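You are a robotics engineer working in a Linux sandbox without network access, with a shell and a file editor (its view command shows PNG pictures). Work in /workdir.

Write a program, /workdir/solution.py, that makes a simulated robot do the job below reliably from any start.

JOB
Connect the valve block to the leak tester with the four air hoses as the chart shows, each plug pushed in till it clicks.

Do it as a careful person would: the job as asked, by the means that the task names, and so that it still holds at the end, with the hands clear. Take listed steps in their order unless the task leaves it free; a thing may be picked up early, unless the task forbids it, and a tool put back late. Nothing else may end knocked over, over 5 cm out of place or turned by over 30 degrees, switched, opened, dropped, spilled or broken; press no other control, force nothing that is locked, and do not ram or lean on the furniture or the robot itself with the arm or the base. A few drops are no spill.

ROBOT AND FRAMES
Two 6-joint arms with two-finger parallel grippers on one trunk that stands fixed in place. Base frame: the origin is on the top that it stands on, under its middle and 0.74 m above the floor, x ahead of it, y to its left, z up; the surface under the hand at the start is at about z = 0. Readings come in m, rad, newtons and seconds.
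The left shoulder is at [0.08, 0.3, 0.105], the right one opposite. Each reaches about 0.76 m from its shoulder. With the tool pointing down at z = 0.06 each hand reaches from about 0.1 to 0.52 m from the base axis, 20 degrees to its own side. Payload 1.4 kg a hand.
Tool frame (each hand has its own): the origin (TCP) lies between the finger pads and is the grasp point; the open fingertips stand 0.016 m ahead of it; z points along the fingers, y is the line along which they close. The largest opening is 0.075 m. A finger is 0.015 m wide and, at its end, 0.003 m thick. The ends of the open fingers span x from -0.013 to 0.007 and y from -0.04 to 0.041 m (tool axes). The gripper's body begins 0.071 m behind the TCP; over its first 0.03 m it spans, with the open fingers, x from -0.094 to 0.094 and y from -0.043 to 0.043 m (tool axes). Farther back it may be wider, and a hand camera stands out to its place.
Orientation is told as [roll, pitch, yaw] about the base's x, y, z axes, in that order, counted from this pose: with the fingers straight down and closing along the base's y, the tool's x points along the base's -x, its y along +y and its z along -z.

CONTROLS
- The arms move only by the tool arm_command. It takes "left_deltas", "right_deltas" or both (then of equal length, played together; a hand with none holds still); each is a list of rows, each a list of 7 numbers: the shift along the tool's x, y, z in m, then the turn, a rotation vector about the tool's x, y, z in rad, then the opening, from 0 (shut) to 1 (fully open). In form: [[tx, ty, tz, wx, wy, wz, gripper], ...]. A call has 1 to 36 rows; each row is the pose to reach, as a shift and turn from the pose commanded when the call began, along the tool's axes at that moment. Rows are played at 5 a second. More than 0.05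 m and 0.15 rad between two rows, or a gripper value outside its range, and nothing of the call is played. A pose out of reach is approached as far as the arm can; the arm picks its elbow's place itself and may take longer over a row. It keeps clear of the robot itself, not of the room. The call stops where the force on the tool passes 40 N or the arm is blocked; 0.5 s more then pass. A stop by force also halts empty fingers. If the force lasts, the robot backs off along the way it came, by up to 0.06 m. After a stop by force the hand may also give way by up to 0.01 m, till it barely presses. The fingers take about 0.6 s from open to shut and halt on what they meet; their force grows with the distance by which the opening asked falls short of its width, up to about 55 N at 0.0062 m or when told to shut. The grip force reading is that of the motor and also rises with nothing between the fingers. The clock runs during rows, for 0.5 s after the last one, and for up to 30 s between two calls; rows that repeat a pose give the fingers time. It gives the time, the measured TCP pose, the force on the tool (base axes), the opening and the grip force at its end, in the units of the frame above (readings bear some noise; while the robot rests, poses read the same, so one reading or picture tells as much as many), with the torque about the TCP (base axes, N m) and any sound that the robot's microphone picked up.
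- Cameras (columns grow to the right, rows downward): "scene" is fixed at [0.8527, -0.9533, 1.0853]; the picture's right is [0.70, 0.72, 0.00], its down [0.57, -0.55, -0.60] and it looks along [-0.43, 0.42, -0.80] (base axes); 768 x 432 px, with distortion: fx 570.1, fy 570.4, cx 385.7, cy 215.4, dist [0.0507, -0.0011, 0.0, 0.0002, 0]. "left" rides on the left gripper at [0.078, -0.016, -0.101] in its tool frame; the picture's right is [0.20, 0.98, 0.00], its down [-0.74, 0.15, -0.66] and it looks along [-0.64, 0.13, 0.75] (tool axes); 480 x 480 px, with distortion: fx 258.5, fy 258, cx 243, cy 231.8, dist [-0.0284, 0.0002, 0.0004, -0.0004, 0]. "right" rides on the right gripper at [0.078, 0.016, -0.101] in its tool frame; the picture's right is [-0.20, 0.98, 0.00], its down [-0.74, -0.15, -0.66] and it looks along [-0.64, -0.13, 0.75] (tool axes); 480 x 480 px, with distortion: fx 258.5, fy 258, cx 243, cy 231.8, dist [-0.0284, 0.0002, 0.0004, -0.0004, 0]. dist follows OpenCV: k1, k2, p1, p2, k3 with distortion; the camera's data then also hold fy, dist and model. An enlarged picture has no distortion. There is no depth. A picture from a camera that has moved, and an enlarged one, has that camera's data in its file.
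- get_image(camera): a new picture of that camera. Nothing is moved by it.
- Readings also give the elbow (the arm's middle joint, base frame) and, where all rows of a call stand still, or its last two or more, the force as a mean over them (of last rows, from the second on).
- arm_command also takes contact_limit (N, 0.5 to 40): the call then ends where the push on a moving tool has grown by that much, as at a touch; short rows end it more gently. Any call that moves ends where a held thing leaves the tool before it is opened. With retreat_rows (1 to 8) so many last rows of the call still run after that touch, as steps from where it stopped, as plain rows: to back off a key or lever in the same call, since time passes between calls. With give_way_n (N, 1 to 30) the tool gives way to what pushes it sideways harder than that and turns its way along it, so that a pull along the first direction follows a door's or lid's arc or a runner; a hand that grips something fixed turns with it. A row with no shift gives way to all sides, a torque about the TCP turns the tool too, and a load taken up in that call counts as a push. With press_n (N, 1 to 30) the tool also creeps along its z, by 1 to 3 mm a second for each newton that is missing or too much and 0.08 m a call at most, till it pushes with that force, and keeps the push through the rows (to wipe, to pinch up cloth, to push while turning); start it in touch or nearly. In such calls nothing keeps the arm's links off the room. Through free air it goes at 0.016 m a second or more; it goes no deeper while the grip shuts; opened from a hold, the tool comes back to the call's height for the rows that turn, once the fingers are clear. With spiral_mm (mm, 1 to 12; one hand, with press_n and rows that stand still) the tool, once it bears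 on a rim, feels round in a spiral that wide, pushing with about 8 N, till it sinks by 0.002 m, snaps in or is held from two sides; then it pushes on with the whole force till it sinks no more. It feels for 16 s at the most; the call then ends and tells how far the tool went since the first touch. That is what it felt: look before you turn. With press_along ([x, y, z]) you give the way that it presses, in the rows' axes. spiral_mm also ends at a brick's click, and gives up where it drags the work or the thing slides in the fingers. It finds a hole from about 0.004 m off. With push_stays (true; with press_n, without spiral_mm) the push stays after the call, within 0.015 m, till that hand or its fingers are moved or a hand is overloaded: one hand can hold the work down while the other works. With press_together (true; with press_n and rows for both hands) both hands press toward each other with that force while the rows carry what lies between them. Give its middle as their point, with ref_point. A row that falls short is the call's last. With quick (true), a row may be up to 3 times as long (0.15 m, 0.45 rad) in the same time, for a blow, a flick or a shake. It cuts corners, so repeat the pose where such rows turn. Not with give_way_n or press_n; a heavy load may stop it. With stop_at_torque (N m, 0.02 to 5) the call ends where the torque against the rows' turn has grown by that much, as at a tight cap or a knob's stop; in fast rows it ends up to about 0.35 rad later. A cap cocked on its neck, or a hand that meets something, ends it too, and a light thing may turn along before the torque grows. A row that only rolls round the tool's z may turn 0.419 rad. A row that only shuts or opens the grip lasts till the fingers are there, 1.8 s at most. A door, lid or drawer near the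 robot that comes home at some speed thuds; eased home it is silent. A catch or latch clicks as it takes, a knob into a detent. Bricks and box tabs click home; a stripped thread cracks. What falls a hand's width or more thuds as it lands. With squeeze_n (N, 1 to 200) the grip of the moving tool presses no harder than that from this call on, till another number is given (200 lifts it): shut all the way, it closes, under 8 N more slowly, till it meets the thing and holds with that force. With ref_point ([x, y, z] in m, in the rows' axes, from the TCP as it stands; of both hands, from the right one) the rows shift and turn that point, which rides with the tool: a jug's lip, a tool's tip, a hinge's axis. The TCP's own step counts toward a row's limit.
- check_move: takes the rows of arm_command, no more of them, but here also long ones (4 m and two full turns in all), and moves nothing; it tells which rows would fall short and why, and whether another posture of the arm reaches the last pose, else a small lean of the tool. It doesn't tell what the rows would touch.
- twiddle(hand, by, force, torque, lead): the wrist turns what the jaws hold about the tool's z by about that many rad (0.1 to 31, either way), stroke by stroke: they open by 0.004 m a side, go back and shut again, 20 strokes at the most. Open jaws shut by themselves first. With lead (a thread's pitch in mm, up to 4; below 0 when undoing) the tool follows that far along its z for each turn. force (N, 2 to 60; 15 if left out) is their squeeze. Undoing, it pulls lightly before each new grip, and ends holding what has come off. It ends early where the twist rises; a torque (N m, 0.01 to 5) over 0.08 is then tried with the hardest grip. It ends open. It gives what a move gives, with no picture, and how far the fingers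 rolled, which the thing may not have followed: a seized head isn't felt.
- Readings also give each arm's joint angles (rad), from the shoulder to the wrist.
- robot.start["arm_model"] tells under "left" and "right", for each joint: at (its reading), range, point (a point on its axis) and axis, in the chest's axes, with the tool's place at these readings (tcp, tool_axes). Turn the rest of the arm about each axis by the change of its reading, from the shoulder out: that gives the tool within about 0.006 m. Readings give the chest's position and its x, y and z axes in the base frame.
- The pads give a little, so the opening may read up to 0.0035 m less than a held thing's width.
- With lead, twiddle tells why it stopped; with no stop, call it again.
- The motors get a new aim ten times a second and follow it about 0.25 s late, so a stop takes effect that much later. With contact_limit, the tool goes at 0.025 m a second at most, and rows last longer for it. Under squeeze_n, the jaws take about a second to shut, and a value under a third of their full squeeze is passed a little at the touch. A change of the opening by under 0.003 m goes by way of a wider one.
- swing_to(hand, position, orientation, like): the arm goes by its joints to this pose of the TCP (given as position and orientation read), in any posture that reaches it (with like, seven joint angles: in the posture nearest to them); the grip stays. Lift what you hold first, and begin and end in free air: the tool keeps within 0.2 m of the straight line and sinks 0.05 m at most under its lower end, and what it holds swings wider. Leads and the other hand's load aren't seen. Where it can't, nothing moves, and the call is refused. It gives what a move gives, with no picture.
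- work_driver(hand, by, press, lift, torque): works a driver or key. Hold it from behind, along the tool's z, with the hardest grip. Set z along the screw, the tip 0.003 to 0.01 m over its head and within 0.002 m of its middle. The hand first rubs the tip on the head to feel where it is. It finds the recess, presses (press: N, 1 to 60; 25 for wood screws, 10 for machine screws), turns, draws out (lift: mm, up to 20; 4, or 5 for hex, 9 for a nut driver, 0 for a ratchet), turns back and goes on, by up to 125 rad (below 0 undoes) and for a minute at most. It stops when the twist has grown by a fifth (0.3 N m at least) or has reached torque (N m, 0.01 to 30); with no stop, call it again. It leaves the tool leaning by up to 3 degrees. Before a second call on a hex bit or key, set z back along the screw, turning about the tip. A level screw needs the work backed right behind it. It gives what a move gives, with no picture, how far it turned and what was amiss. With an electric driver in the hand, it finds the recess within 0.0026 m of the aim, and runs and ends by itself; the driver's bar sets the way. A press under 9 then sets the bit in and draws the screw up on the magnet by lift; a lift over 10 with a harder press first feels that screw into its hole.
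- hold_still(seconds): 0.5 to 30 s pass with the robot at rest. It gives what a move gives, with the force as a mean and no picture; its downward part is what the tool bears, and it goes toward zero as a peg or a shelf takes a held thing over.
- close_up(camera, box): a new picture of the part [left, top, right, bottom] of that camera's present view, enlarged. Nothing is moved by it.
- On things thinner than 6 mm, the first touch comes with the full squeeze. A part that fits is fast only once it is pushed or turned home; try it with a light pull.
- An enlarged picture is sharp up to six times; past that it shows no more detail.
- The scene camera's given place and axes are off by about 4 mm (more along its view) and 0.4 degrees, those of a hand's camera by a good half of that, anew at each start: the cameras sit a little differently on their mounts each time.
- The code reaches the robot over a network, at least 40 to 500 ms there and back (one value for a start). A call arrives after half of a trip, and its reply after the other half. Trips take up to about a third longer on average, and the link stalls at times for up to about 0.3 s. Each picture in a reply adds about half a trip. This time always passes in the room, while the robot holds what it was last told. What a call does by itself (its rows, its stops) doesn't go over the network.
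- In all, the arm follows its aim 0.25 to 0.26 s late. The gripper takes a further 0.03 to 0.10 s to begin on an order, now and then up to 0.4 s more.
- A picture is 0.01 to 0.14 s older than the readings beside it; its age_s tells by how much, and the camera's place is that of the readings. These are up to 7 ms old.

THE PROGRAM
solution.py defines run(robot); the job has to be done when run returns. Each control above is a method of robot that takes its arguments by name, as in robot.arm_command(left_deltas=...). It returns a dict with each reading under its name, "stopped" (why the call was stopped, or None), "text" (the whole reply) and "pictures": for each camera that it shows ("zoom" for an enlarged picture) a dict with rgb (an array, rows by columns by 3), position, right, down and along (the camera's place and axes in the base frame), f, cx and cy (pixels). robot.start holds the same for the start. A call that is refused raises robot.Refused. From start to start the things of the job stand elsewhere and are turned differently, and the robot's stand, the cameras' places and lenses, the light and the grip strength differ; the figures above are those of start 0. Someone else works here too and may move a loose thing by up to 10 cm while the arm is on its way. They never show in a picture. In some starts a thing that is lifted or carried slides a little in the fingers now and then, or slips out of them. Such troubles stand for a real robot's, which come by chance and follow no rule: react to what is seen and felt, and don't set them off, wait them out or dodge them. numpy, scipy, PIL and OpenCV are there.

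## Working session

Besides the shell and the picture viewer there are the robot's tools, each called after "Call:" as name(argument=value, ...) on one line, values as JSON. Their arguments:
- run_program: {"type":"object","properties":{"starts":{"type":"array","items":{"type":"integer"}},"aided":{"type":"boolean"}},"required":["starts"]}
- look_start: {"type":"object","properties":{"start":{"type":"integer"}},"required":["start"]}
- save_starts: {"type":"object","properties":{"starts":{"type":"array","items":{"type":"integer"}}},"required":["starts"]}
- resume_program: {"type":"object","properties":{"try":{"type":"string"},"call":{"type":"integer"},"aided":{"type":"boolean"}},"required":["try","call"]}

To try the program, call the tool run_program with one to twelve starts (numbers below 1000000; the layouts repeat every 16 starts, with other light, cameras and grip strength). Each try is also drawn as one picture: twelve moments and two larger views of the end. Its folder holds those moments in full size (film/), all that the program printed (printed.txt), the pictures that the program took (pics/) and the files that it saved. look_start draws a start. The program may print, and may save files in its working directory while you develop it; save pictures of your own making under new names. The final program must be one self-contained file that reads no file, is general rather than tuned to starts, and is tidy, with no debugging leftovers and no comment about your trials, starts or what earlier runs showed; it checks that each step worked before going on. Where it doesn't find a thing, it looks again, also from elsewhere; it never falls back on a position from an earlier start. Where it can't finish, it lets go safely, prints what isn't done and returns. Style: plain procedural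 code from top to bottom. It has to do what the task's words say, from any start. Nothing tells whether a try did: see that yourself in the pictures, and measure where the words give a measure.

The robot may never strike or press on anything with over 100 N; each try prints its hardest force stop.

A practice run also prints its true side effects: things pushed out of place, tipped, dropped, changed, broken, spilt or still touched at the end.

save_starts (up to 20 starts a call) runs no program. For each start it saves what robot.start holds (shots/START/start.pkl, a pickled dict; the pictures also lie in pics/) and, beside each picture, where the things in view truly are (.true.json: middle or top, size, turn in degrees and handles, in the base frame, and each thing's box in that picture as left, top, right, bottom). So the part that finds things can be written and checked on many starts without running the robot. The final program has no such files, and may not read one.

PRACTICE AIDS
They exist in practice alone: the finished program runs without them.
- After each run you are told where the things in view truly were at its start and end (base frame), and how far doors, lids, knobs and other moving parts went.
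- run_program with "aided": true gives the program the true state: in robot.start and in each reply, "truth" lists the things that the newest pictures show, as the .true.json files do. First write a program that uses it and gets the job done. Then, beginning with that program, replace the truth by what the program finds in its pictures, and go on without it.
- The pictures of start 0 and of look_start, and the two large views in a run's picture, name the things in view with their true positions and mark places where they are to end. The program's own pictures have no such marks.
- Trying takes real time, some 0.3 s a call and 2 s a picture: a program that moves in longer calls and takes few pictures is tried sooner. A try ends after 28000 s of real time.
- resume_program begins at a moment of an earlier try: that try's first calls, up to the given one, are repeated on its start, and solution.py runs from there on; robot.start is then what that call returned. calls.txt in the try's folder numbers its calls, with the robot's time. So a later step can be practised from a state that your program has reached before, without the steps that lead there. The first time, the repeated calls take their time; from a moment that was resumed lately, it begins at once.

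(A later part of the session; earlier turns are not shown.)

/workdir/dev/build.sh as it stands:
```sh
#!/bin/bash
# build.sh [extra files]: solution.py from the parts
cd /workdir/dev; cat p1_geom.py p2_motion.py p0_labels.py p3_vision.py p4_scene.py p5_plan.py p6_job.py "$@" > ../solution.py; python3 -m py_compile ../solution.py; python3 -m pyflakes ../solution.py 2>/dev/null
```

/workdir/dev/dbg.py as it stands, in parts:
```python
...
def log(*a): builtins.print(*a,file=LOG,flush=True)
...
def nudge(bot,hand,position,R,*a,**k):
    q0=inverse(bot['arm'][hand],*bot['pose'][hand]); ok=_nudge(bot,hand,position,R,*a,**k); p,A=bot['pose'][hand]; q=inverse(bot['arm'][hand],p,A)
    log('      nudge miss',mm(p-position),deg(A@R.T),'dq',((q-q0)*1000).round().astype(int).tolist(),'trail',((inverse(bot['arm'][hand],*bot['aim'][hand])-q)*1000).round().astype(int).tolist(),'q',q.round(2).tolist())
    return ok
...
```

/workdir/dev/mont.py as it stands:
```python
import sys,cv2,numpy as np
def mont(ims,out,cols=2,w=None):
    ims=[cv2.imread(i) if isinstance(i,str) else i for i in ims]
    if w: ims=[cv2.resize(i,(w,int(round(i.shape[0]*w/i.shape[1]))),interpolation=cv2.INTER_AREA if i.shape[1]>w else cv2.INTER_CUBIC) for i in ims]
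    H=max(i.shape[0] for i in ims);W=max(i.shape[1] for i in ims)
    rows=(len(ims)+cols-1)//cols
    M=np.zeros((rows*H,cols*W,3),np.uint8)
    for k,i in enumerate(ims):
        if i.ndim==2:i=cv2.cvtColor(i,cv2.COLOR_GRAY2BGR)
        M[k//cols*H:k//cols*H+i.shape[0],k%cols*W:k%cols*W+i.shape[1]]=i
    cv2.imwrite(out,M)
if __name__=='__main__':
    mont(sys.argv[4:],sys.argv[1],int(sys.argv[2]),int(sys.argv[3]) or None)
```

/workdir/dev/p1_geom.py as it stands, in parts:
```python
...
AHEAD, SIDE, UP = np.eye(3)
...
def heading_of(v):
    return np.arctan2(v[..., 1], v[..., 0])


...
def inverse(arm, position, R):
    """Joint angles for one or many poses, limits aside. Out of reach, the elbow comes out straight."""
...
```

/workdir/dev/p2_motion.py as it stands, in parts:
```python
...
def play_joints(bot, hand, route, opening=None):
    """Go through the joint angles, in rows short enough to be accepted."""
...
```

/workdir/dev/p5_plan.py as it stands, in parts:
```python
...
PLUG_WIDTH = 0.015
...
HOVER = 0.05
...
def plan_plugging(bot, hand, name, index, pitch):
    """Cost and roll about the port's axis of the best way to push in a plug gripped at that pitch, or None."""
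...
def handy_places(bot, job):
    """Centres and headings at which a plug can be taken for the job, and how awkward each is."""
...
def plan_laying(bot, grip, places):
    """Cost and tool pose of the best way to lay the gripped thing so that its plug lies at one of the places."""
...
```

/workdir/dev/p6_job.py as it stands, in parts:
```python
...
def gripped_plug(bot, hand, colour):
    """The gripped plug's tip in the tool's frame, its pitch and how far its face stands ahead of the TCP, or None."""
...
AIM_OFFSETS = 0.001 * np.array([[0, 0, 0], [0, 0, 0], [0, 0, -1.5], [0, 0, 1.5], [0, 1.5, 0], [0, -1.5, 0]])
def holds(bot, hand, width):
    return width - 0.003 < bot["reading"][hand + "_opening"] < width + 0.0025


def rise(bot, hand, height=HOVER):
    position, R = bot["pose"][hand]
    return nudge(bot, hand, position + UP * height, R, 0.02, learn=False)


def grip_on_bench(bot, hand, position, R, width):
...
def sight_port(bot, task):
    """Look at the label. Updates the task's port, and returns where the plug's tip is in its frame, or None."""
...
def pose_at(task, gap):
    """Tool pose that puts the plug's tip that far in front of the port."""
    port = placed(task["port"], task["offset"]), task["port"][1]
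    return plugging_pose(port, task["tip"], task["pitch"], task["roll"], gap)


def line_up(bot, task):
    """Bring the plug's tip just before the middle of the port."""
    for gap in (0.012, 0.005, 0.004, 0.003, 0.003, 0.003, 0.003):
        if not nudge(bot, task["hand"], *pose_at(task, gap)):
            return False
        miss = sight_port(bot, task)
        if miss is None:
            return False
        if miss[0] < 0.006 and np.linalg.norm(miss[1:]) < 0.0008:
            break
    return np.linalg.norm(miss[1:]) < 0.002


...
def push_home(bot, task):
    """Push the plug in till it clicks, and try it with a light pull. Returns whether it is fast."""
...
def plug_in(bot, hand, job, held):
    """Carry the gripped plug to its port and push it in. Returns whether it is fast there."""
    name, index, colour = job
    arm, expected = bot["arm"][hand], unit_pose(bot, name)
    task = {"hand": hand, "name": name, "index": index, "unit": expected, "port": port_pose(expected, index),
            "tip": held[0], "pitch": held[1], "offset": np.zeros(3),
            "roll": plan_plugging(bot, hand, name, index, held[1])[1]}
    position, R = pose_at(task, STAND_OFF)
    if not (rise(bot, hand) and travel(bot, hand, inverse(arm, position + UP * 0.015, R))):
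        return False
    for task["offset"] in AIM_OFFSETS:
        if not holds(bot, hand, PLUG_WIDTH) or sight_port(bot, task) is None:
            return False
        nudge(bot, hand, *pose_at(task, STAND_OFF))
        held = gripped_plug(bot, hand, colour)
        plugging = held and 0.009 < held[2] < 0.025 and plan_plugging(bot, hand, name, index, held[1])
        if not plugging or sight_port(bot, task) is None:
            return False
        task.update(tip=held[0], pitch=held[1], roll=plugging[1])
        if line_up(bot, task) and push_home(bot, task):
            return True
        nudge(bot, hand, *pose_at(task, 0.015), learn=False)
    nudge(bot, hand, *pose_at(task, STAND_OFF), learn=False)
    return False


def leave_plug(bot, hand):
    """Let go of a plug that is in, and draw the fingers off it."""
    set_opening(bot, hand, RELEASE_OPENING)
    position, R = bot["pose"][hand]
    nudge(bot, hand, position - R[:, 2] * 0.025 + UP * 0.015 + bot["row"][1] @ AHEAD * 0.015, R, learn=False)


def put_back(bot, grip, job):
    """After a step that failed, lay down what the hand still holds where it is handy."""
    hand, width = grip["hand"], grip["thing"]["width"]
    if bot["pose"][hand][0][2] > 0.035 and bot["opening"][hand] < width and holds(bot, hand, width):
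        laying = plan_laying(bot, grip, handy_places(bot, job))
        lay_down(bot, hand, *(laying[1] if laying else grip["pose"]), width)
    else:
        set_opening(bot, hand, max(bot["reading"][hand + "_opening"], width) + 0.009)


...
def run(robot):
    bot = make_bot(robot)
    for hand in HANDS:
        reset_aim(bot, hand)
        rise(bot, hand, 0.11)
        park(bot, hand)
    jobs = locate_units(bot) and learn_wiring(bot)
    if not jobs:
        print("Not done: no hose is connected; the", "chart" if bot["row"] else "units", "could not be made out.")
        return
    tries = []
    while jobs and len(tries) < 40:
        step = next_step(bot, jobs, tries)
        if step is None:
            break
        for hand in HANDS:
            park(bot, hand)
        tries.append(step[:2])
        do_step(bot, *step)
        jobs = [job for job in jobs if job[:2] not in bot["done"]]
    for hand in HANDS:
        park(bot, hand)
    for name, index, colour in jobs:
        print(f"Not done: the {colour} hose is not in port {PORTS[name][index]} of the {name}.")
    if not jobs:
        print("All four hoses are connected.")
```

```bash
cd /workdir; cut -c1-250 runs/012_start32/log.txt | grep -v ' pic ' | head -120
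```

```text
    #1 t=0.9 (1s) swing l n=0 [397.3, 292.9, 108.3] F [-0.4, 0.5, 0.6] op 0.0751 
    #2 t=3.0 (1s) arm_c l n=7 [515.8, 292.2, 221.6] F [-5.6, -0.1, -4.9] op 0.0751 
      nudge miss [118.5, -0.7, 3.3] [-0.4, -27.7, 0.1] dq [-2, 181, -732, 68, -2, 1] trail [1, 22, -23, 95, 2, -2] q [0.01, 0.62, 0.63, 1.43, 1.55, 0.02]
    #3 t=5.5 (2s) arm_c l n=8 [195.3, 297.9, 195.4] F [-1.8, 0.5, 0.2] op 0.0751 
    travel True
    #4 t=6.3 (1s) swing r n=0 [186.7, -631.1, 117.0] F [0.6, 0.0, 0.0] op 0.0752 
    #5 t=8.4 (1s) arm_c r n=7 [231.8, -717.2, 235.6] F [-1.9, 4.4, -4.5] op 0.0752 
      nudge miss [45.1, -86.1, 8.6] [-20.3, -10.2, 0.2] dq [3, 191, -742, 156, 6, -2] trail [-3, 13, -8, 7, -6, 2] q [-1.09, 0.58, 0.65, 1.51, 1.58, -1.07]
    #6 t=11.5 (2s) arm_c r n=11 [199.5, -304.3, 196.1] F [-0.5, 0.8, 1.3] op 0.0752 
    travel True
locate_units True [315.4, -297.4, 45.0] [0.0, 0.0, 0.2] [-0.9, -0.8, -2.5]
learn_wiring [('tester', 0, 'red'), ('tester', 1, 'green'), ('tester', 2, 'blue'), ('tester', 3, 'yellow'), ('valve', 0, 'blue'), ('valve', 1, 'red'), ('valve', 2, 'yellow'), ('valve', 3, 'green')] [102.0, -746.0, 115.0]
survey scene r(391,117,96,0.94) r(513,-478,289,0.90) y(349,-97,88,0.87) y(320,-711,268,0.79) g(534,37,88,0.90) g(521,-577,264,0.81) b(461,85,96,0.94) b(425,-523,257,0.85)
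plan_step ((('tester', 0, 'red'), 'plug in'), 'left', 'cost 0.01 op 0.031', 'red [391.1, 118.0] 96 deg 0.94 b0.00', 'R(h,p,r)=[96.0, 3.0, 0.0]', '-> roll -55')
    #14 t=26.8 (4s) arm_c l n=12 [382.0, 118.7, 65.4] F [-3.2, 1.9, -0.8] op 0.0305 
    travel True
  sight red [389.3, 103.6] 99 deg 0.93 b0.00 ('true', 'r', [392.0, 119.0, 8.0], 90)
    #16 t=29.4 (2s) arm_c l n=4 [389.9, 101.0, 36.3] F [1.2, 0.7, 0.6] op 0.0305 
      nudge miss [0.2, -0.1, -1.9] [0.1, -0.1, 0.5] dq [31, 71, 10, -88, 18, 72] trail [8, 21, 12, -12, 14, 11] q [0.64, 0.63, 1.36, 1.18, 1.6, -0.77]
  sight red [386.4, 102.0] 99 deg 0.93 b0.00 ('true', 'r', [392.0, 119.0, 8.0], 90)
    #18 t=31.6 (2s) arm_c l n=2 [388.7, 98.8, 36.9] F [4.0, -2.9, 0.4] op 0.0305 
      nudge miss [1.9, -0.7, -1.3] [0.0, -0.2, -0.5] dq [9, -8, 11, -4, 2, -11] trail [8, -29, 16, -10, 13, -11] q [0.64, 0.62, 1.37, 1.18, 1.6, -0.78]
  sight red [386.9, 101.9] 99 deg 0.93 b0.00 ('true', 'r', [392.0, 119.0, 8.0], 90)
    #20 t=34.7 (2s) arm_c l n=7 [387.0, 97.6, 18.8] F [2.1, -1.8, 8.6] op 0.0305 
      nudge miss [-0.3, -1.7, 8.6] [-0.0, -0.1, -0.1] dq [4, 10, 57, -66, -2, 10] trail [4, 29, 38, -40, -17, 9] q [0.65, 0.64, 1.42, 1.12, 1.6, -0.77]
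    #21 t=35.8 (3s) arm_c l n=1 [391.8, 96.7, 18.6] F [2.7, -1.0, 8.8] op 0.0141 
  grip_on_bench True 0.0141 dz [4.5, -2.6, 2.4] F [2.7, -1.0, 8.8]
 take True
    find_held_plug [19.9, -2.0, 11.5] [4.8, -4.6, 1.1] share 0.71
  gripped_plug tip [34.9, -1.8, 12.7] pitch 4.6 ahead 21.0
    #23 t=38.4 (6s) arm_c l n=5 [389.5, 96.6, 67.5] F [-0.6, 0.2, -1.7] op 0.014 
      nudge miss [-3.5, 0.4, -1.1] [-0.5, 1.1, 0.0] dq [-3, -33, -144, 188, -19, -3] trail [7, -28, -21, 11, -13, 11] q [0.64, 0.61, 1.27, 1.29, 1.6, -0.77]
    #24 t=42.3 (11s) arm_c l n=14 [393.2, -229.0, 58.7] F [-4.2, 4.9, -0.7] op 0.014 
    travel True
  sight_port None unit [315.0, -182.4, 45.0] [0.0, 0.0, 0.2] roll -57 ('true', 'r', [392.0, -224.0, 36.0], 89)
 plug_in False
    #26 t=45.2 (4s) arm_c l n=4 [390.2, -229.7, 106.1] F [-5.8, 5.2, -1.2] op 0.014 
      nudge miss [-2.4, 1.9, -5.6] [0.6, 1.4, 0.0] dq [-1, -2, -175, 196, -8, 9] trail [9, 39, -41, 22, -18, 14] q [0.8, 1.07, 0.66, 0.66, 0.9, 1.06]
    #27 t=49.2 (7s) arm_c l n=15 [372.7, 140.9, 64.5] F [1.8, -1.4, 0.2] op 0.014 
    travel True
    #28 t=50.7 (5s) arm_c l n=4 [373.2, 148.6, 31.6] F [0.2, -0.7, 1.6] op 0.014 
      nudge miss [-0.9, -1.6, -0.6] [-0.2, -0.0, 0.1] dq [-1, 17, 114, -125, 33, -32] trail [-12, 22, 13, -8, 16, -17] q [0.56, 0.47, 1.62, 1.08, 1.6, -0.83]
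    #29 t=52.2 (3s) arm_c l n=4 [375.5, 150.0, 20.1] F [0.0, -1.4, 1.2] op 0.014 
      nudge miss [1.4, -0.2, -0.1] [-0.3, -0.2, -0.1] dq [-6, 14, 27, -44, 1, -10] trail [-10, 22, 13, -2, 18, -14] q [0.55, 0.49, 1.65, 1.03, 1.6, -0.84]
    #30 t=53.3 (1s) arm_c l n=1 [375.8, 151.4, 19.8] F [-1.6, 0.5, 1.0] op 0.0269 
 lay_down None
 put_back None
    #31 t=54.8 (1s) arm_c l n=4 [374.6, 153.7, 70.9] F [-0.8, -0.1, -1.7] op 0.0269 
      nudge miss [-1.2, 2.3, 1.1] [0.1, 0.0, -0.1] dq [-3, -54, -129, 184, 2, -5] trail [-5, -21, -23, 17, 14, -7] q [0.55, 0.43, 1.52, 1.21, 1.61, -0.85]
    #32 t=58.2 (3s) arm_c l n=11 [206.1, 303.8, 195.1] F [0.0, -1.1, 2.0] op 0.0269 
    travel True
do_step False t=58 real=100 call=32
survey scene r(377,166,96,0.95) r(469,-443,285,0.89) y(349,-97,88,0.87) y(320,-711,268,0.79) g(534,36,88,0.90) g(525,-578,266,0.81) b(462,76,96,0.94) b(424,-523,251,0.86)
plan_step ((('valve', 0, 'blue'), 'plug in'), 'right', 'cost 0.01 op 0.031', 'blue [424.9, -523.7] 251 deg 0.86 b0.00', 'R(h,p,r)=[251.0, 3.0, 0.0]', '-> roll -10')
    #36 t=67.5 (3s) arm_c r n=10 [421.7, -517.4, 68.5] F [-3.5, 2.1, -1.4] op 0.0312 
    travel True
  sight blue [424.3, -526.8] 255 deg 0.95 b0.00 ('true', 'b', [423.0, -529.0, 8.0], 90)
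    #38 t=69.7 (1s) arm_c r n=4 [425.7, -527.3, 38.9] F [0.7, 0.9, 1.3] op 0.0312 
      nudge miss [0.7, -3.0, 0.7] [-0.1, 0.0, 0.1] dq [-13, 9, 114, -135, 13, -101] trail [-3, 17, 28, -24, 14, -14] q [-0.44, 0.6, 1.39, 1.14, 1.62, -1.75]
  sight blue [424.4, -526.6] 255 deg 0.94 b0.00 ('true', 'b', [423.0, -529.0, 8.0], 90)
    #40 t=71.9 (1s) arm_c r n=2 [423.8, -523.9, 33.9] F [3.3, -3.0, 0.4] op 0.0312 
      nudge miss [-1.3, 0.2, -4.3] [-0.0, 0.4, -0.3] dq [6, -5, 30, -18, 2, 16] trail [8, -29, 19, -16, 13, 14] q [-0.43, 0.6, 1.41, 1.13, 1.62, -1.74]
  sight blue [426.3, -523.4] 255 deg 0.93 b0.00 ('true', 'b', [423.0, -529.0, 8.0], 90)
    #42 t=73.7 (1s) arm_c r n=2 [424.4, -520.2, 36.0] F [-0.6, -1.0, -1.7] op 0.0312 
      nudge miss [-2.6, 0.7, -2.2] [0.4, 0.5, -0.0] dq [7, -5, -1, 12, -6, 1] trail [10, -30, -21, 14, -12, 16] q [-0.43, 0.6, 1.41, 1.14, 1.61, -1.73]
    #43 t=75.8 (2s) arm_c r n=7 [426.6, -519.8, 16.3] F [-0.1, -0.2, 4.6] op 0.0314 
      nudge miss [-0.4, 1.1, 6.1] [-0.1, 0.3, 0.2] dq [6, 19, 51, -77, 8, 2] trail [6, 24, 33, -40, 10, 16] q [-0.42, 0.62, 1.46, 1.06, 1.62, -1.73]
    #44 t=77.0 (1s) arm_c r n=1 [422.4, -518.2, 15.9] F [1.0, 0.3, 7.9] op 0.0139 
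  grip_on_bench True 0.0139 dz [-4.6, 2.7, -0.3] F [1.0, 0.3, 7.9]
 take True
    find_held_plug [19.6, 2.3, 4.6] [-1.3, -2.5, 0.5] share 0.68
  gripped_plug tip [34.6, 2.5, 5.3] pitch 2.5 ahead 16.9
    #46 t=79.6 (4s) arm_c r n=5 [423.8, -519.4, 65.8] F [-0.2, -0.3, -2.0] op 0.0139 
      nudge miss [0.7, -0.8, -0.3] [-0.2, -0.2, -0.1] dq [0, -37, -141, 172, 2, 1] trail [2, -30, -23, 21, -6, 4] q [-0.41, 0.59, 1.31, 1.25, 1.64, -1.72]
    #47 t=82.8 (8s) arm_c r n=11 [388.9, -482.9, 56.6] F [3.6, -1.0, 0.4] op 0.0138 
    travel True
  sight_port None unit [315.9, -412.4, 45.0] [0.0, 0.0, 0.2] roll -10 ('true', 'b', [384.0, -485.0, 46.0], 90)
 plug_in False
    #49 t=85.5 (7s) arm_c r n=4 [387.9, -480.9, 106.5] F [-0.7, -0.2, -2.3] op 0.0138 
      nudge miss [-1.1, 1.7, -0.2] [-0.3, 0.2, -0.3] dq [4, -13, -176, 192, 6, 10] trail [2, -25, -30, 16, 14, 14] q [-0.39, 0.57, 1.18, 1.4, 1.74, -0.4]
    #50 t=88.3 (11s) arm_c r n=9 [396.5, -548.1, 80.8] F [0.4, -0.5, 0.7] op 0.0138 
    travel True
    #51 t=90.0 (4s) arm_c r n=5 [397.8, -549.5, 31.9] F [-0.4, 0.9, 0.9] op 0.0138 
      nudge miss [0.1, 0.4, -0.3] [-0.0, -0.0, 0.1] dq [-7, 40, 129, -155, -14, -46] trail [-4, 19, 15, -13, -12, -13] q [-0.51, 0.61, 1.41, 1.12, 1.62, -1.56]
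    #52 t=91.6 (3s) arm_c r n=4 [397.6, -550.1, 21.7] F [1.2, 0.2, 1.3] op 0.0138 
      nudge miss [-0.1, -0.2, 1.5] [-0.1, -0.1, 0.1] dq [-1, 8, 29, -39, 0, -2] trail [-3, 24, 14, -13, -12, -11] q [-0.52, 0.61, 1.44, 1.08, 1.62, -1.56]
    #53 t=92.7 (3s) arm_c r n=1 [397.9, -549.9, 21.3] F [0.5, -0.6, 1.1] op 0.0269 
 lay_down None
 put_back None
    #54 t=94.2 (1s) arm_c r n=4 [397.2, -550.8, 75.0] F [-0.3, 0.9, -2.7] op 0.0269 
      nudge miss [-0.7, -0.9, 3.7] [-0.4, -0.7, 0.2] dq [-3, -49, -137, 172, 0, -6] trail [0, -13, -33, 23, -9, -3] q [-0.52, 0.56, 1.31, 1.25, 1.61, -1.57]
    #55 t=97.1 (2s) arm_c r n=9 [202.7, -305.3, 194.0] F [-0.2, -2.2, 2.1] op 0.0269 
    travel True
do_step False t=97 real=176 call=55
survey scene r(376,165,96,0.95) r(522,-428,286,0.90) y(349,-97,88,0.88) y(320,-711,268,0.79) g(534,36,88,0.90) g(525,-578,266,0.81) b(465,37,96,0.93) b(397,-556,239,0.88)
plan_step ((('valve', 3, 'green'), 'plug in'), 'right', 'cost 0.60 op 0.034', 'green [525.0, -578.3] 266 deg 0.81 b0.00', 'R(h,p,r)=[256.0, 3.0, -15.0]', '-> roll -20')
    #59 t=107.0 (5s) arm_c r n=12 [512.6, -569.2, 72.3] F [-4.7, 2.2, -2.4] op 0.034 
    travel True
  sight green [524.4, -580.6] 270 deg 0.97 b0.00 ('true', 'g', [523.0, -583.0, 8.0], 90)
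    #61 t=109.6 (2s) arm_c r n=4 [519.9, -575.2, 44.9] F [1.1, -0.4, 0.5] op 0.034 
      nudge miss [-1.5, 2.0, 2.3] [0.0, -0.0, 0.1] dq [-16, -6, 138, -139, -33, -98] trail [-6, 31, 3, -13, -12, -14] q [-0.47, 0.79, 1.08, 1.01, 1.54, -1.86]
  sight green [524.6, -580.4] 268 deg 0.94 b0.00 ('true', 'g', [523.0, -583.0, 8.0], 90)
    #63 t=112.9 (2s) arm_c r n=8 [522.2, -575.0, 20.5] F [-0.6, -0.6, 4.8] op 0.0339 
      nudge miss [0.5, 1.9, 5.9] [-0.3, -0.1, 0.4] dq [8, 19, 67, -89, 15, 37] trail [5, 43, 4, -22, 10, 19] q [-0.46, 0.82, 1.14, 0.92, 1.55, -1.82]
    #64 t=114.0 (2s) arm_c r n=1 [524.5, -575.9, 18.9] F [-3.3, 0.8, 3.1] op 0.0145 
  grip_on_bench True 0.0145 dz [2.8, 1.0, -1.7] F [-3.3, 0.8, 3.1]
 take True
    find_held_plug [15.0, 2.2, 8.7] [-3.9, -1.3, 0.1] share 0.47
  gripped_plug tip [30.0, 2.3, 9.1] pitch 1.2 ahead 14.5
    #66 t=116.6 (3s) arm_c r n=5 [526.0, -576.4, 68.8] F [0.8, 0.0, -0.8] op 0.0145 
      nudge miss [0.9, -0.2, -0.3] [-0.1, 0.1, -0.0] dq [1, -6, -187, 194, 3, 1] trail [3, -37, -9, 8, 6, 10] q [-0.46, 0.82, 0.94, 1.11, 1.56, -1.82]
    #67 t=119.7 (4s) arm_c r n=10 [391.0, -341.2, 63.1] F [4.3, 0.0, 0.0] op 0.0145 
    travel True
  sight_port None unit [315.9, -412.4, 45.0] [0.0, 0.0, 0.2] roll -20 ('true', 'g', [390.0, -344.0, 49.0], 89)
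 plug_in False
    #69 t=122.4 (4s) arm_c r n=4 [389.5, -341.0, 115.7] F [-0.7, -0.8, -1.8] op 0.0145 
      nudge miss [-0.9, -0.8, 2.2] [-0.3, -0.5, -0.8] dq [-1, -28, -168, 191, 6, 13] trail [3, -22, -23, 13, 17, 10] q [0.03, 0.42, 1.39, 1.37, 1.9, 0.03]
    #70 t=125.3 (4s) arm_c r n=9 [396.7, -473.2, 79.6] F [0.2, -0.1, 1.5] op 0.0145 
    travel True
    #71 t=127.1 (3s) arm_c r n=5 [398.7, -474.6, 29.7] F [-0.4, 0.0, 1.3] op 0.0145 
```

```bash
cd /workdir; r=runs/012_start32; grep -B1 'sight_port' $r/log.txt | grep pic; python3 dev/mont.py view/a.png 3 420 $(grep -B1 -E 'sight_port|find_held' $r/log.txt | grep pic | awk -v r=$r '{print r"/"$3".png"}')
```

```text
    #25 pic 012_l 
    #48 pic 020_r 
    #68 pic 027_r 
```

View /workdir/view/a.png

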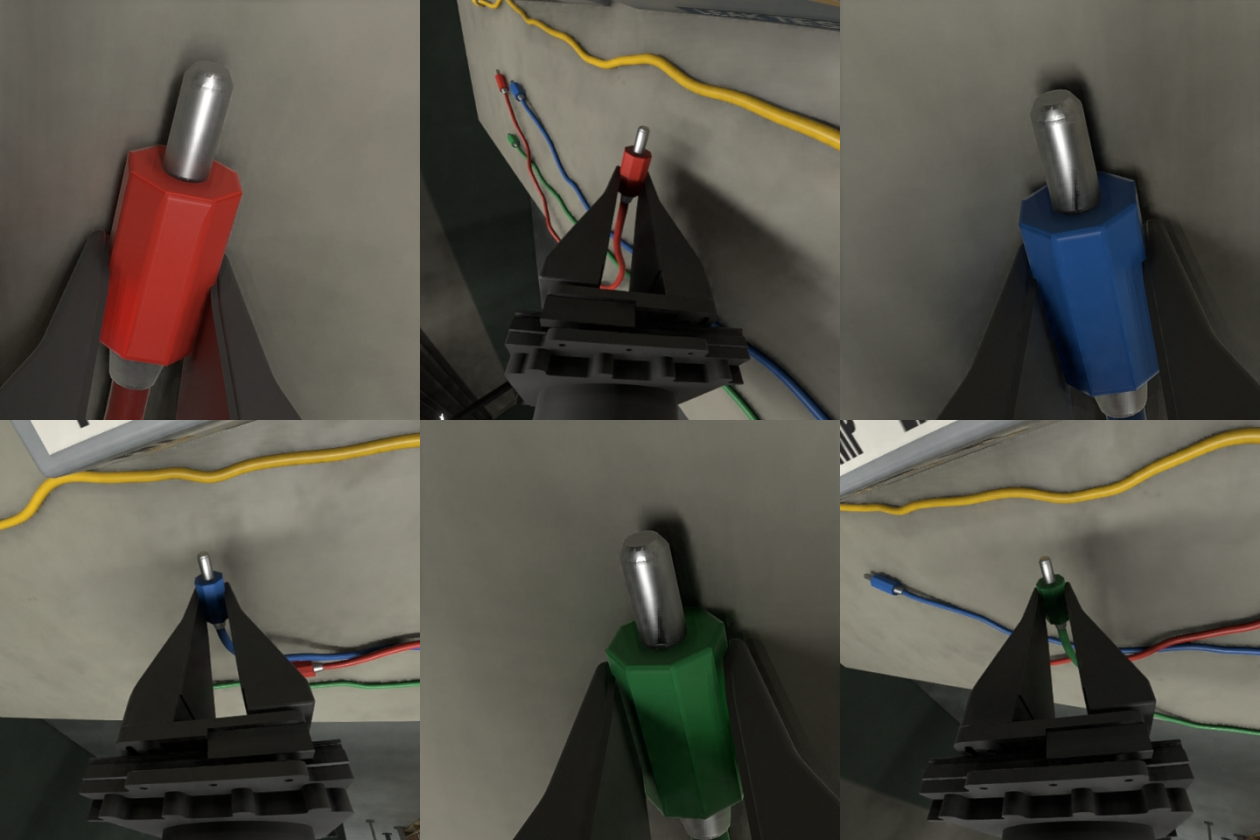

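```bash
cd /workdir/dev; python3 - <<'E'
s=open('p6_job.py').read()
a=s.index('    for task["offset"] in AIM_OFFSETS:'); b=s.index('def leave_plug')
s=s[:a]+'''    for task["offset"] in AIM_OFFSETS:
        held = holds(bot, hand, PLUG_WIDTH) and gripped_plug(bot, hand, colour)
        plugging = held and 0.009 < held[2] < 0.025 and plan_plugging(bot, hand, name, index, held[1])
        if not plugging:
            return False
        task.update(tip=held[0], pitch=held[1], roll=plugging[1])
        found = draw_near(bot, task)
        if found and line_up(bot, task) and push_home(bot, task):
            return True
        nudge(bot, hand, *pose_at(task, 0.032), learn=False)
        if not found:
            break
    return False


'''+s[b:]
s=s.replace('''def line_up(bot, task):''','''def draw_near(bot, task):
    """Approach the unit till its label comes into view."""
    for gap in (0.022, 0.012, 0.004):
        if not nudge(bot, task["hand"], *pose_at(task, gap)):
            return False
        if sight_port(bot, task) is not None:
            return True
    return False


def line_up(bot, task):''')
s=s.replace("for gap in (0.012, 0.005, 0.004, 0.003, 0.003, 0.003, 0.003):","for gap in (0.008, 0.004, 0.003, 0.003, 0.003, 0.003, 0.003):")
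s=s.replace('''        rise(bot, hand, 0.11)
''','''        play_joints(bot, hand, [inverse(bot["arm"][hand], *bot["aim"][hand]) - [0, 0.4, 0, 0, 0, 0]])
''')
s=s.replace('''def rise(bot, hand, height=HOVER):''','''def rise(bot, hand):''').replace("position + UP * height, R, 0.02, learn=False)","position + UP * HOVER, R, 0.02, learn=False)")
s=s.replace('''        laying = plan_laying(bot, grip, handy_places(bot, job))
''','''        position, R = bot["pose"][hand]
        thing = dict(grip["thing"], centre=position * [1, 1, 0], heading=heading_of(R[:, 0]) - grip["flip"])
        laying = plan_laying(bot, dict(grip, thing=thing), handy_places(bot, job))
''')
open('p6_job.py','w').write(s)
E
echo "MAXSTEPS=3" > x.py; ./build.sh dbg.py x.py
```

```text
(no output)
```

Call:
run_program(starts=[32,33], aided=true)

```text
start 32: the program ran to its end; ended at 169 s after 117 calls; force stops 0; side effects: none; picture: runs/013_start32/film.png
truly, at the start (base frame, m): blue air hose middle [0.467, -0.223, 0.004]; blue hose plug middle [0.424, -0.528, 0.008], turned 178.0 degrees; blue hose plug middle [0.462, 0.086, 0.008], turned -157.0 degrees; red air hose middle [0.433, -0.186, 0.005]; red hose plug middle [0.512, -0.483, 0.008], turned 41.0 degrees; red hose plug middle [0.392, 0.119, 0.008], turned -171.0 degrees; yellow air hose middle [0.335, -0.406, 0.004]; yellow hose plug middle [0.319, -0.715, 0.008], turned -179.0 degrees; yellow hose plug middle [0.35, -0.096, 0.008], turned -180.0 degrees; green air hose middle [0.529, -0.272, 0.004]; green hose plug middle [0.52, -0.582, 0.008], turned -165.0 degrees; green hose plug middle [0.535, 0.038, 0.008], turned -164.0 degrees; hose chart middle [0.072, -0.74, 0.133], turned 83.0 degrees
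truly, at the end (base frame, m): blue air hose middle [0.457, -0.265, 0.011]; blue hose plug middle [0.325, -0.484, 0.045], turned -94.0 degrees; blue hose plug middle [0.47, 0.038, 0.008], turned -8.0 degrees; red air hose middle [0.455, -0.217, 0.014]; red hose plug middle [0.325, -0.438, 0.045], turned -91.0 degrees; red hose plug middle [0.42, 0.077, 0.008], turned 61.0 degrees; yellow air hose middle [0.335, -0.406, 0.004]; yellow hose plug middle [0.319, -0.715, 0.008], turned -178.0 degrees; yellow hose plug middle [0.35, -0.096, 0.008], turned -179.0 degrees; green air hose middle [0.53, -0.273, 0.004]; green hose plug middle [0.52, -0.583, 0.008], turned -175.0 degrees; green hose plug middle [0.535, 0.037, 0.008], turned -169.0 degrees
Not done: the red hose is not in port 1 of the tester.
Not done: the green hose is not in port 2 of the tester.
Not done: the blue hose is not in port 3 of the tester.
Not done: the yellow hose is not in port 4 of the tester.
Not done: the yellow hose is not in port CLAMP of the valve.
Not done: the green hose is not in port LIFT of the valve.

start 33: the program ran to its end; ended at 275 s after 151 calls; force stops 0; side effects: none; picture: runs/013_start33/film.png
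truly, at the start (base frame, m): blue air hose middle [0.379, -0.203, 0.004]; blue hose plug middle [0.369, -0.513, 0.008], turned -179.0 degrees; blue hose plug middle [0.391, 0.106, 0.008], turned -177.0 degrees; red air hose middle [0.485, -0.396, 0.005]; red hose plug middle [0.47, -0.703, 0.008], turned -9.0 degrees; red hose plug middle [0.537, -0.092, 0.008], turned -176.0 degrees; yellow air hose middle [0.414, -0.318, 0.004]; yellow hose plug middle [0.412, -0.627, 0.008], turned -164.0 degrees; yellow hose plug middle [0.467, -0.015, 0.008], turned 71.0 degrees; green air hose middle [0.488, -0.28, 0.004]; green hose plug middle [0.534, -0.586, 0.008], turned -173.0 degrees; green hose plug middle [0.444, 0.025, 0.008], turned -77.0 degrees; hose chart middle [-0.016, -0.663, 0.133], turned 85.0 degrees
truly, at the end (base frame, m): blue air hose middle [0.424, -0.257, 0.011]; blue hose plug middle [0.325, -0.484, 0.045], turned -89.0 degrees; blue hose plug middle [0.383, 0.041, 0.008], turned 4.0 degrees; red air hose middle [0.499, -0.395, 0.005]; red hose plug middle [0.469, -0.702, 0.008], turned -32.0 degrees; red hose plug middle [0.54, -0.09, 0.008], turned 160.0 degrees; yellow air hose middle [0.478, -0.164, 0.006]; yellow hose plug middle [0.374, -0.444, 0.008], turned 137.0 degrees; yellow hose plug middle [0.463, 0.135, 0.008], turned -141.0 degrees; green air hose middle [0.477, -0.239, 0.007]; green hose plug middle [0.338, -0.353, 0.008], turned -18.0 degrees; green hose plug middle [0.434, 0.033, 0.008], turned -9.0 degrees; hose chart middle [-0.016, -0.663, 0.133], turned 85.0 degrees
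Not done: the red hose is not in port 1 of the tester.
Not done: the green hose is not in port 2 of the tester.
Not done: the blue hose is not in port 3 of the tester.
Not done: the yellow hose is not in port 4 of the tester.
Not done: the red hose is not in port VENT of the valve.
Not done: the yellow hose is not in port CLAMP of the valve.
Not done: the green hose is not in port LIFT of the valve.
```

```bash
cd /workdir; cat > dev/sl.sh <<'E'
#!/bin/bash
# sl.sh run [level]: short log
f=/workdir/runs/$1/log.txt
case ${2:-1} in
0) grep -E '^[a-z!T]|^ [a-z]' $f | grep -v '^survey';;
1) grep -vE '^    ' $f;;
2) grep -v ' pic ' $f;;
esac | sed -e 's/, /,/g' -e "s/'//g" | cut -c1-${3:-200}
E
chmod +x dev/sl.sh; dev/sl.sh 013_start32
```

```text
locate_units True [315.5,-297.4,45.0] [0.0,0.0,0.2] [-0.9,-0.9,-2.5]
learn_wiring [(tester,0,red),(tester,1,green),(tester,2,blue),(tester,3,yellow),(valve,0,blue),(valve,1,red),(valve,2,yellow),(valve,3,green)] [102.0,-746.0,115.0]
survey scene r(391,117,96,0.94) r(513,-478,289,0.90) y(349,-97,88,0.87) y(320,-711,268,0.79) g(534,37,88,0.90) g(521,-577,264,0.81) b(461,85,96,0.94) b(425,-523,257,0.85)
plan_step (((tester,0,red),plug in),left,cost 0.01 op 0.031,red [391.1,117.9] 96 deg 0.94 b0.00,R(h,p,r)=[96.0,3.0,0.0],-> roll -55)
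  sight red [389.9,103.4] 99 deg 0.93 b0.00 (true,r,[392.0,119.0,8.0],90)
  sight red [386.5,102.8] 99 deg 0.93 b0.00 (true,r,[392.0,119.0,8.0],90)
  sight red [386.8,101.9] 99 deg 0.92 b0.00 (true,r,[392.0,119.0,8.0],90)
  grip_on_bench True 0.0139 dz [5.3,1.6,2.3] F [1.7,-2.1,7.3]
 take True
  gripped_plug tip [31.1,-2.2,12.3] pitch 5.3 ahead 17.0
  gripped_plug tip [31.1,-2.1,12.9] pitch 6.4 ahead 17.1
  sight_port None unit [315.0,-182.4,45.0] [0.0,0.0,0.2] roll -59 (true,r,[371.0,-233.0,16.0],90)
  sight_port None unit [315.0,-182.4,45.0] [0.0,0.0,0.2] roll -59 (true,r,[365.0,-235.0,18.0],90)
  sight_port None unit [315.0,-182.4,45.0] [0.0,0.0,0.2] roll -59 (true,r,[354.0,-237.0,18.0],90)
 plug_in False
 lay_down None
 put_back None
do_step False t=64 real=126 call=39
survey scene r(391,135,119,0.98) r(498,-449,264,0.83) y(349,-97,88,0.88) y(320,-711,268,0.79) g(534,36,88,0.90) g(522,-578,266,0.80) b(462,75,97,0.97) b(424,-526,251,0.86)
plan_step (((valve,0,blue),plug in),right,cost 0.01 op 0.031,blue [424.3,-526.1] 251 deg 0.86 b0.00,R(h,p,r)=[251.0,3.0,0.0],-> roll -10)
  sight blue [424.1,-528.5] 253 deg 0.95 b0.00 (true,b,[422.0,-531.0,8.0],90)
  sight blue [423.7,-528.5] 253 deg 0.94 b0.00 (true,b,[422.0,-531.0,8.0],90)
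  grip_on_bench True 0.0139 dz [-5.7,2.0,-0.6] F [-0.7,0.9,8.1]
 take True
  gripped_plug tip [32.3,2.5,4.9] pitch 2.1 ahead 14.3
  gripped_plug tip [31.5,1.9,5.4] pitch 1.6 ahead 13.9
  sight_port [30.2,2.9,-8.1] unit [305.5,-416.6,51.4] [-0.8,2.8,3.9] roll -7 (true,b,[370.0,-483.0,37.0],88)
  sight_port [4.7,0.8,1.3] unit [305.1,-415.7,51.8] [-0.6,2.0,3.8] roll -7 (true,b,[345.0,-483.0,46.0],91)
  sight_port [4.1,-0.0,0.3] unit [305.8,-415.6,51.1] [-0.6,1.8,3.8] roll -7 (true,b,[344.0,-484.0,45.0],90)
 line_up True
  bear 4 True [6.7,-1.0,1.8] clicks 0
  sight_port [-8.3,0.1,0.0] unit [303.3,-413.9,51.3] [-0.3,2.5,3.7] roll -7 (true,b,[332.0,-484.0,45.0],90)
  bear 8 True [10.9,0.5,1.3] clicks 0
  sight_port [-10.1,0.1,0.0] unit [302.3,-413.2,51.4] [-0.2,2.8,3.7] roll -7 (true,b,[330.0,-484.0,45.0],90)
  bear 12 True [14.3,-0.1,1.5] clicks 0
  sight_port [-10.9,0.1,0.0] unit [301.5,-413.0,51.5] [-0.1,3.0,3.6] roll -7 (true,b,[329.0,-484.0,45.0],90)
  bear 16 True [18.9,1.1,0.0] clicks 1
  sight_port [-15.0,0.1,0.1] unit [300.5,-412.2,51.8] [0.1,3.3,3.5] roll -7 (true,b,[325.0,-484.0,45.0],91)
  bear 0 True [0.1,-1.0,0.8] clicks 1
  sight_port [-15.0,0.1,0.1] unit [305.5,-412.8,50.7] [-0.4,2.4,3.9] roll -7 (true,b,[325.0,-484.0,45.0],91)
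  bear -6 True [-4.6,0.3,-0.1] clicks 1
  sight_port [-15.0,0.1,0.1] unit [307.7,-412.7,50.2] [-0.4,1.8,4.2] roll -7 (true,b,[325.0,-484.0,45.0],91)
  bear 0 True [-2.7,-0.7,-1.4] clicks 1
 push_home True
 plug_in True
do_step True t=112 real=222 call=75
survey scene r(390,136,117,0.98) r(498,-453,261,0.83) y(349,-97,88,0.88) y(320,-711,268,0.79) g(534,36,88,0.90) g(522,-578,266,0.80) b(468,47,96,0.93)
plan_step (((valve,1,red),plug in),right,cost 0.01 op 0.031,red [498.6,-453.4] 261 deg 0.83 b0.00,R(h,p,r)=[261.0,3.0,0.0],-> roll -10)
  sight red [500.0,-456.0] 266 deg 0.94 b0.00 (true,r,[497.0,-458.0,8.0],90)
  sight red [499.6,-456.1] 266 deg 0.93 b0.00 (true,r,[497.0,-458.0,8.0],90)
  grip_on_bench True 0.0138 dz [-4.9,-0.6,-0.7] F [1.1,0.5,8.5]
 take True
  gripped_plug tip [30.8,1.7,5.1] pitch 2.6 ahead 12.8
  gripped_plug tip [30.0,1.7,5.6] pitch 1.7 ahead 12.4
  sight_port [29.6,-0.5,-4.1] unit [308.3,-416.8,51.4] [-0.6,2.8,3.9] roll -7 (true,r,[369.0,-440.0,41.0],88)
  sight_port [6.1,-0.2,0.1] unit [307.9,-415.5,52.0] [-0.5,2.2,3.9] roll -7 (true,r,[346.0,-438.0,45.0],91)
  sight_port [3.5,0.2,1.3] unit [308.8,-415.5,51.1] [-0.5,2.0,3.9] roll -7 (true,r,[344.0,-437.0,46.0],90)
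  sight_port [2.4,0.5,-1.5] unit [309.0,-415.4,51.1] [-0.6,1.9,3.7] roll -7 (true,r,[343.0,-437.0,44.0],90)
  sight_port [1.9,-0.1,-2.1] unit [308.7,-415.2,50.9] [-0.4,2.1,3.7] roll -7 (true,r,[342.0,-438.0,43.0],90)
  sight_port [4.3,-0.3,-0.9] unit [309.0,-414.2,50.9] [-0.4,2.2,4.0] roll -7 (true,r,[344.0,-438.0,44.0],90)
  sight_port [3.7,-0.2,-0.6] unit [308.9,-414.1,51.7] [-0.6,2.2,4.1] roll -7 (true,r,[344.0,-438.0,44.0],90)
 line_up True
  bear 4 True [8.3,-0.2,1.3] clicks 1
  sight_port [-8.7,-0.2,0.1] unit [306.5,-414.2,51.1] [-0.4,2.6,3.8] roll -7 (true,r,[331.0,-438.0,45.0],90)
  bear 8 True [10.7,1.6,2.1] clicks 1
  sight_port [-10.0,-0.2,0.1] unit [305.4,-413.8,51.2] [-0.3,2.9,3.7] roll -7 (true,r,[330.0,-438.0,45.0],90)
  bear 12 True [14.4,0.4,1.8] clicks 2
  sight_port [-15.0,-0.2,0.1] unit [304.2,-413.4,51.3] [-0.2,3.1,3.7] roll -7 (true,r,[325.0,-438.0,45.0],90)
  bear 0 True [-2.6,-0.1,-1.0] clicks 2
  sight_port [-15.0,-0.2,0.1] unit [308.2,-413.1,50.4] [-0.4,2.4,4.0] roll -7 (true,r,[325.0,-438.0,45.0],90)
  bear -6 True [-6.1,-1.4,-0.7] clicks 2
  sight_port [-15.0,-0.2,0.1] unit [310.9,-412.7,49.7] [-0.5,1.8,4.2] roll -7 (true,r,[325.0,-438.0,45.0],90)
  bear 0 True [-0.9,0.4,-0.7] clicks 2
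 push_home True
 plug_in True
do_step True t=169 real=352 call=117
```

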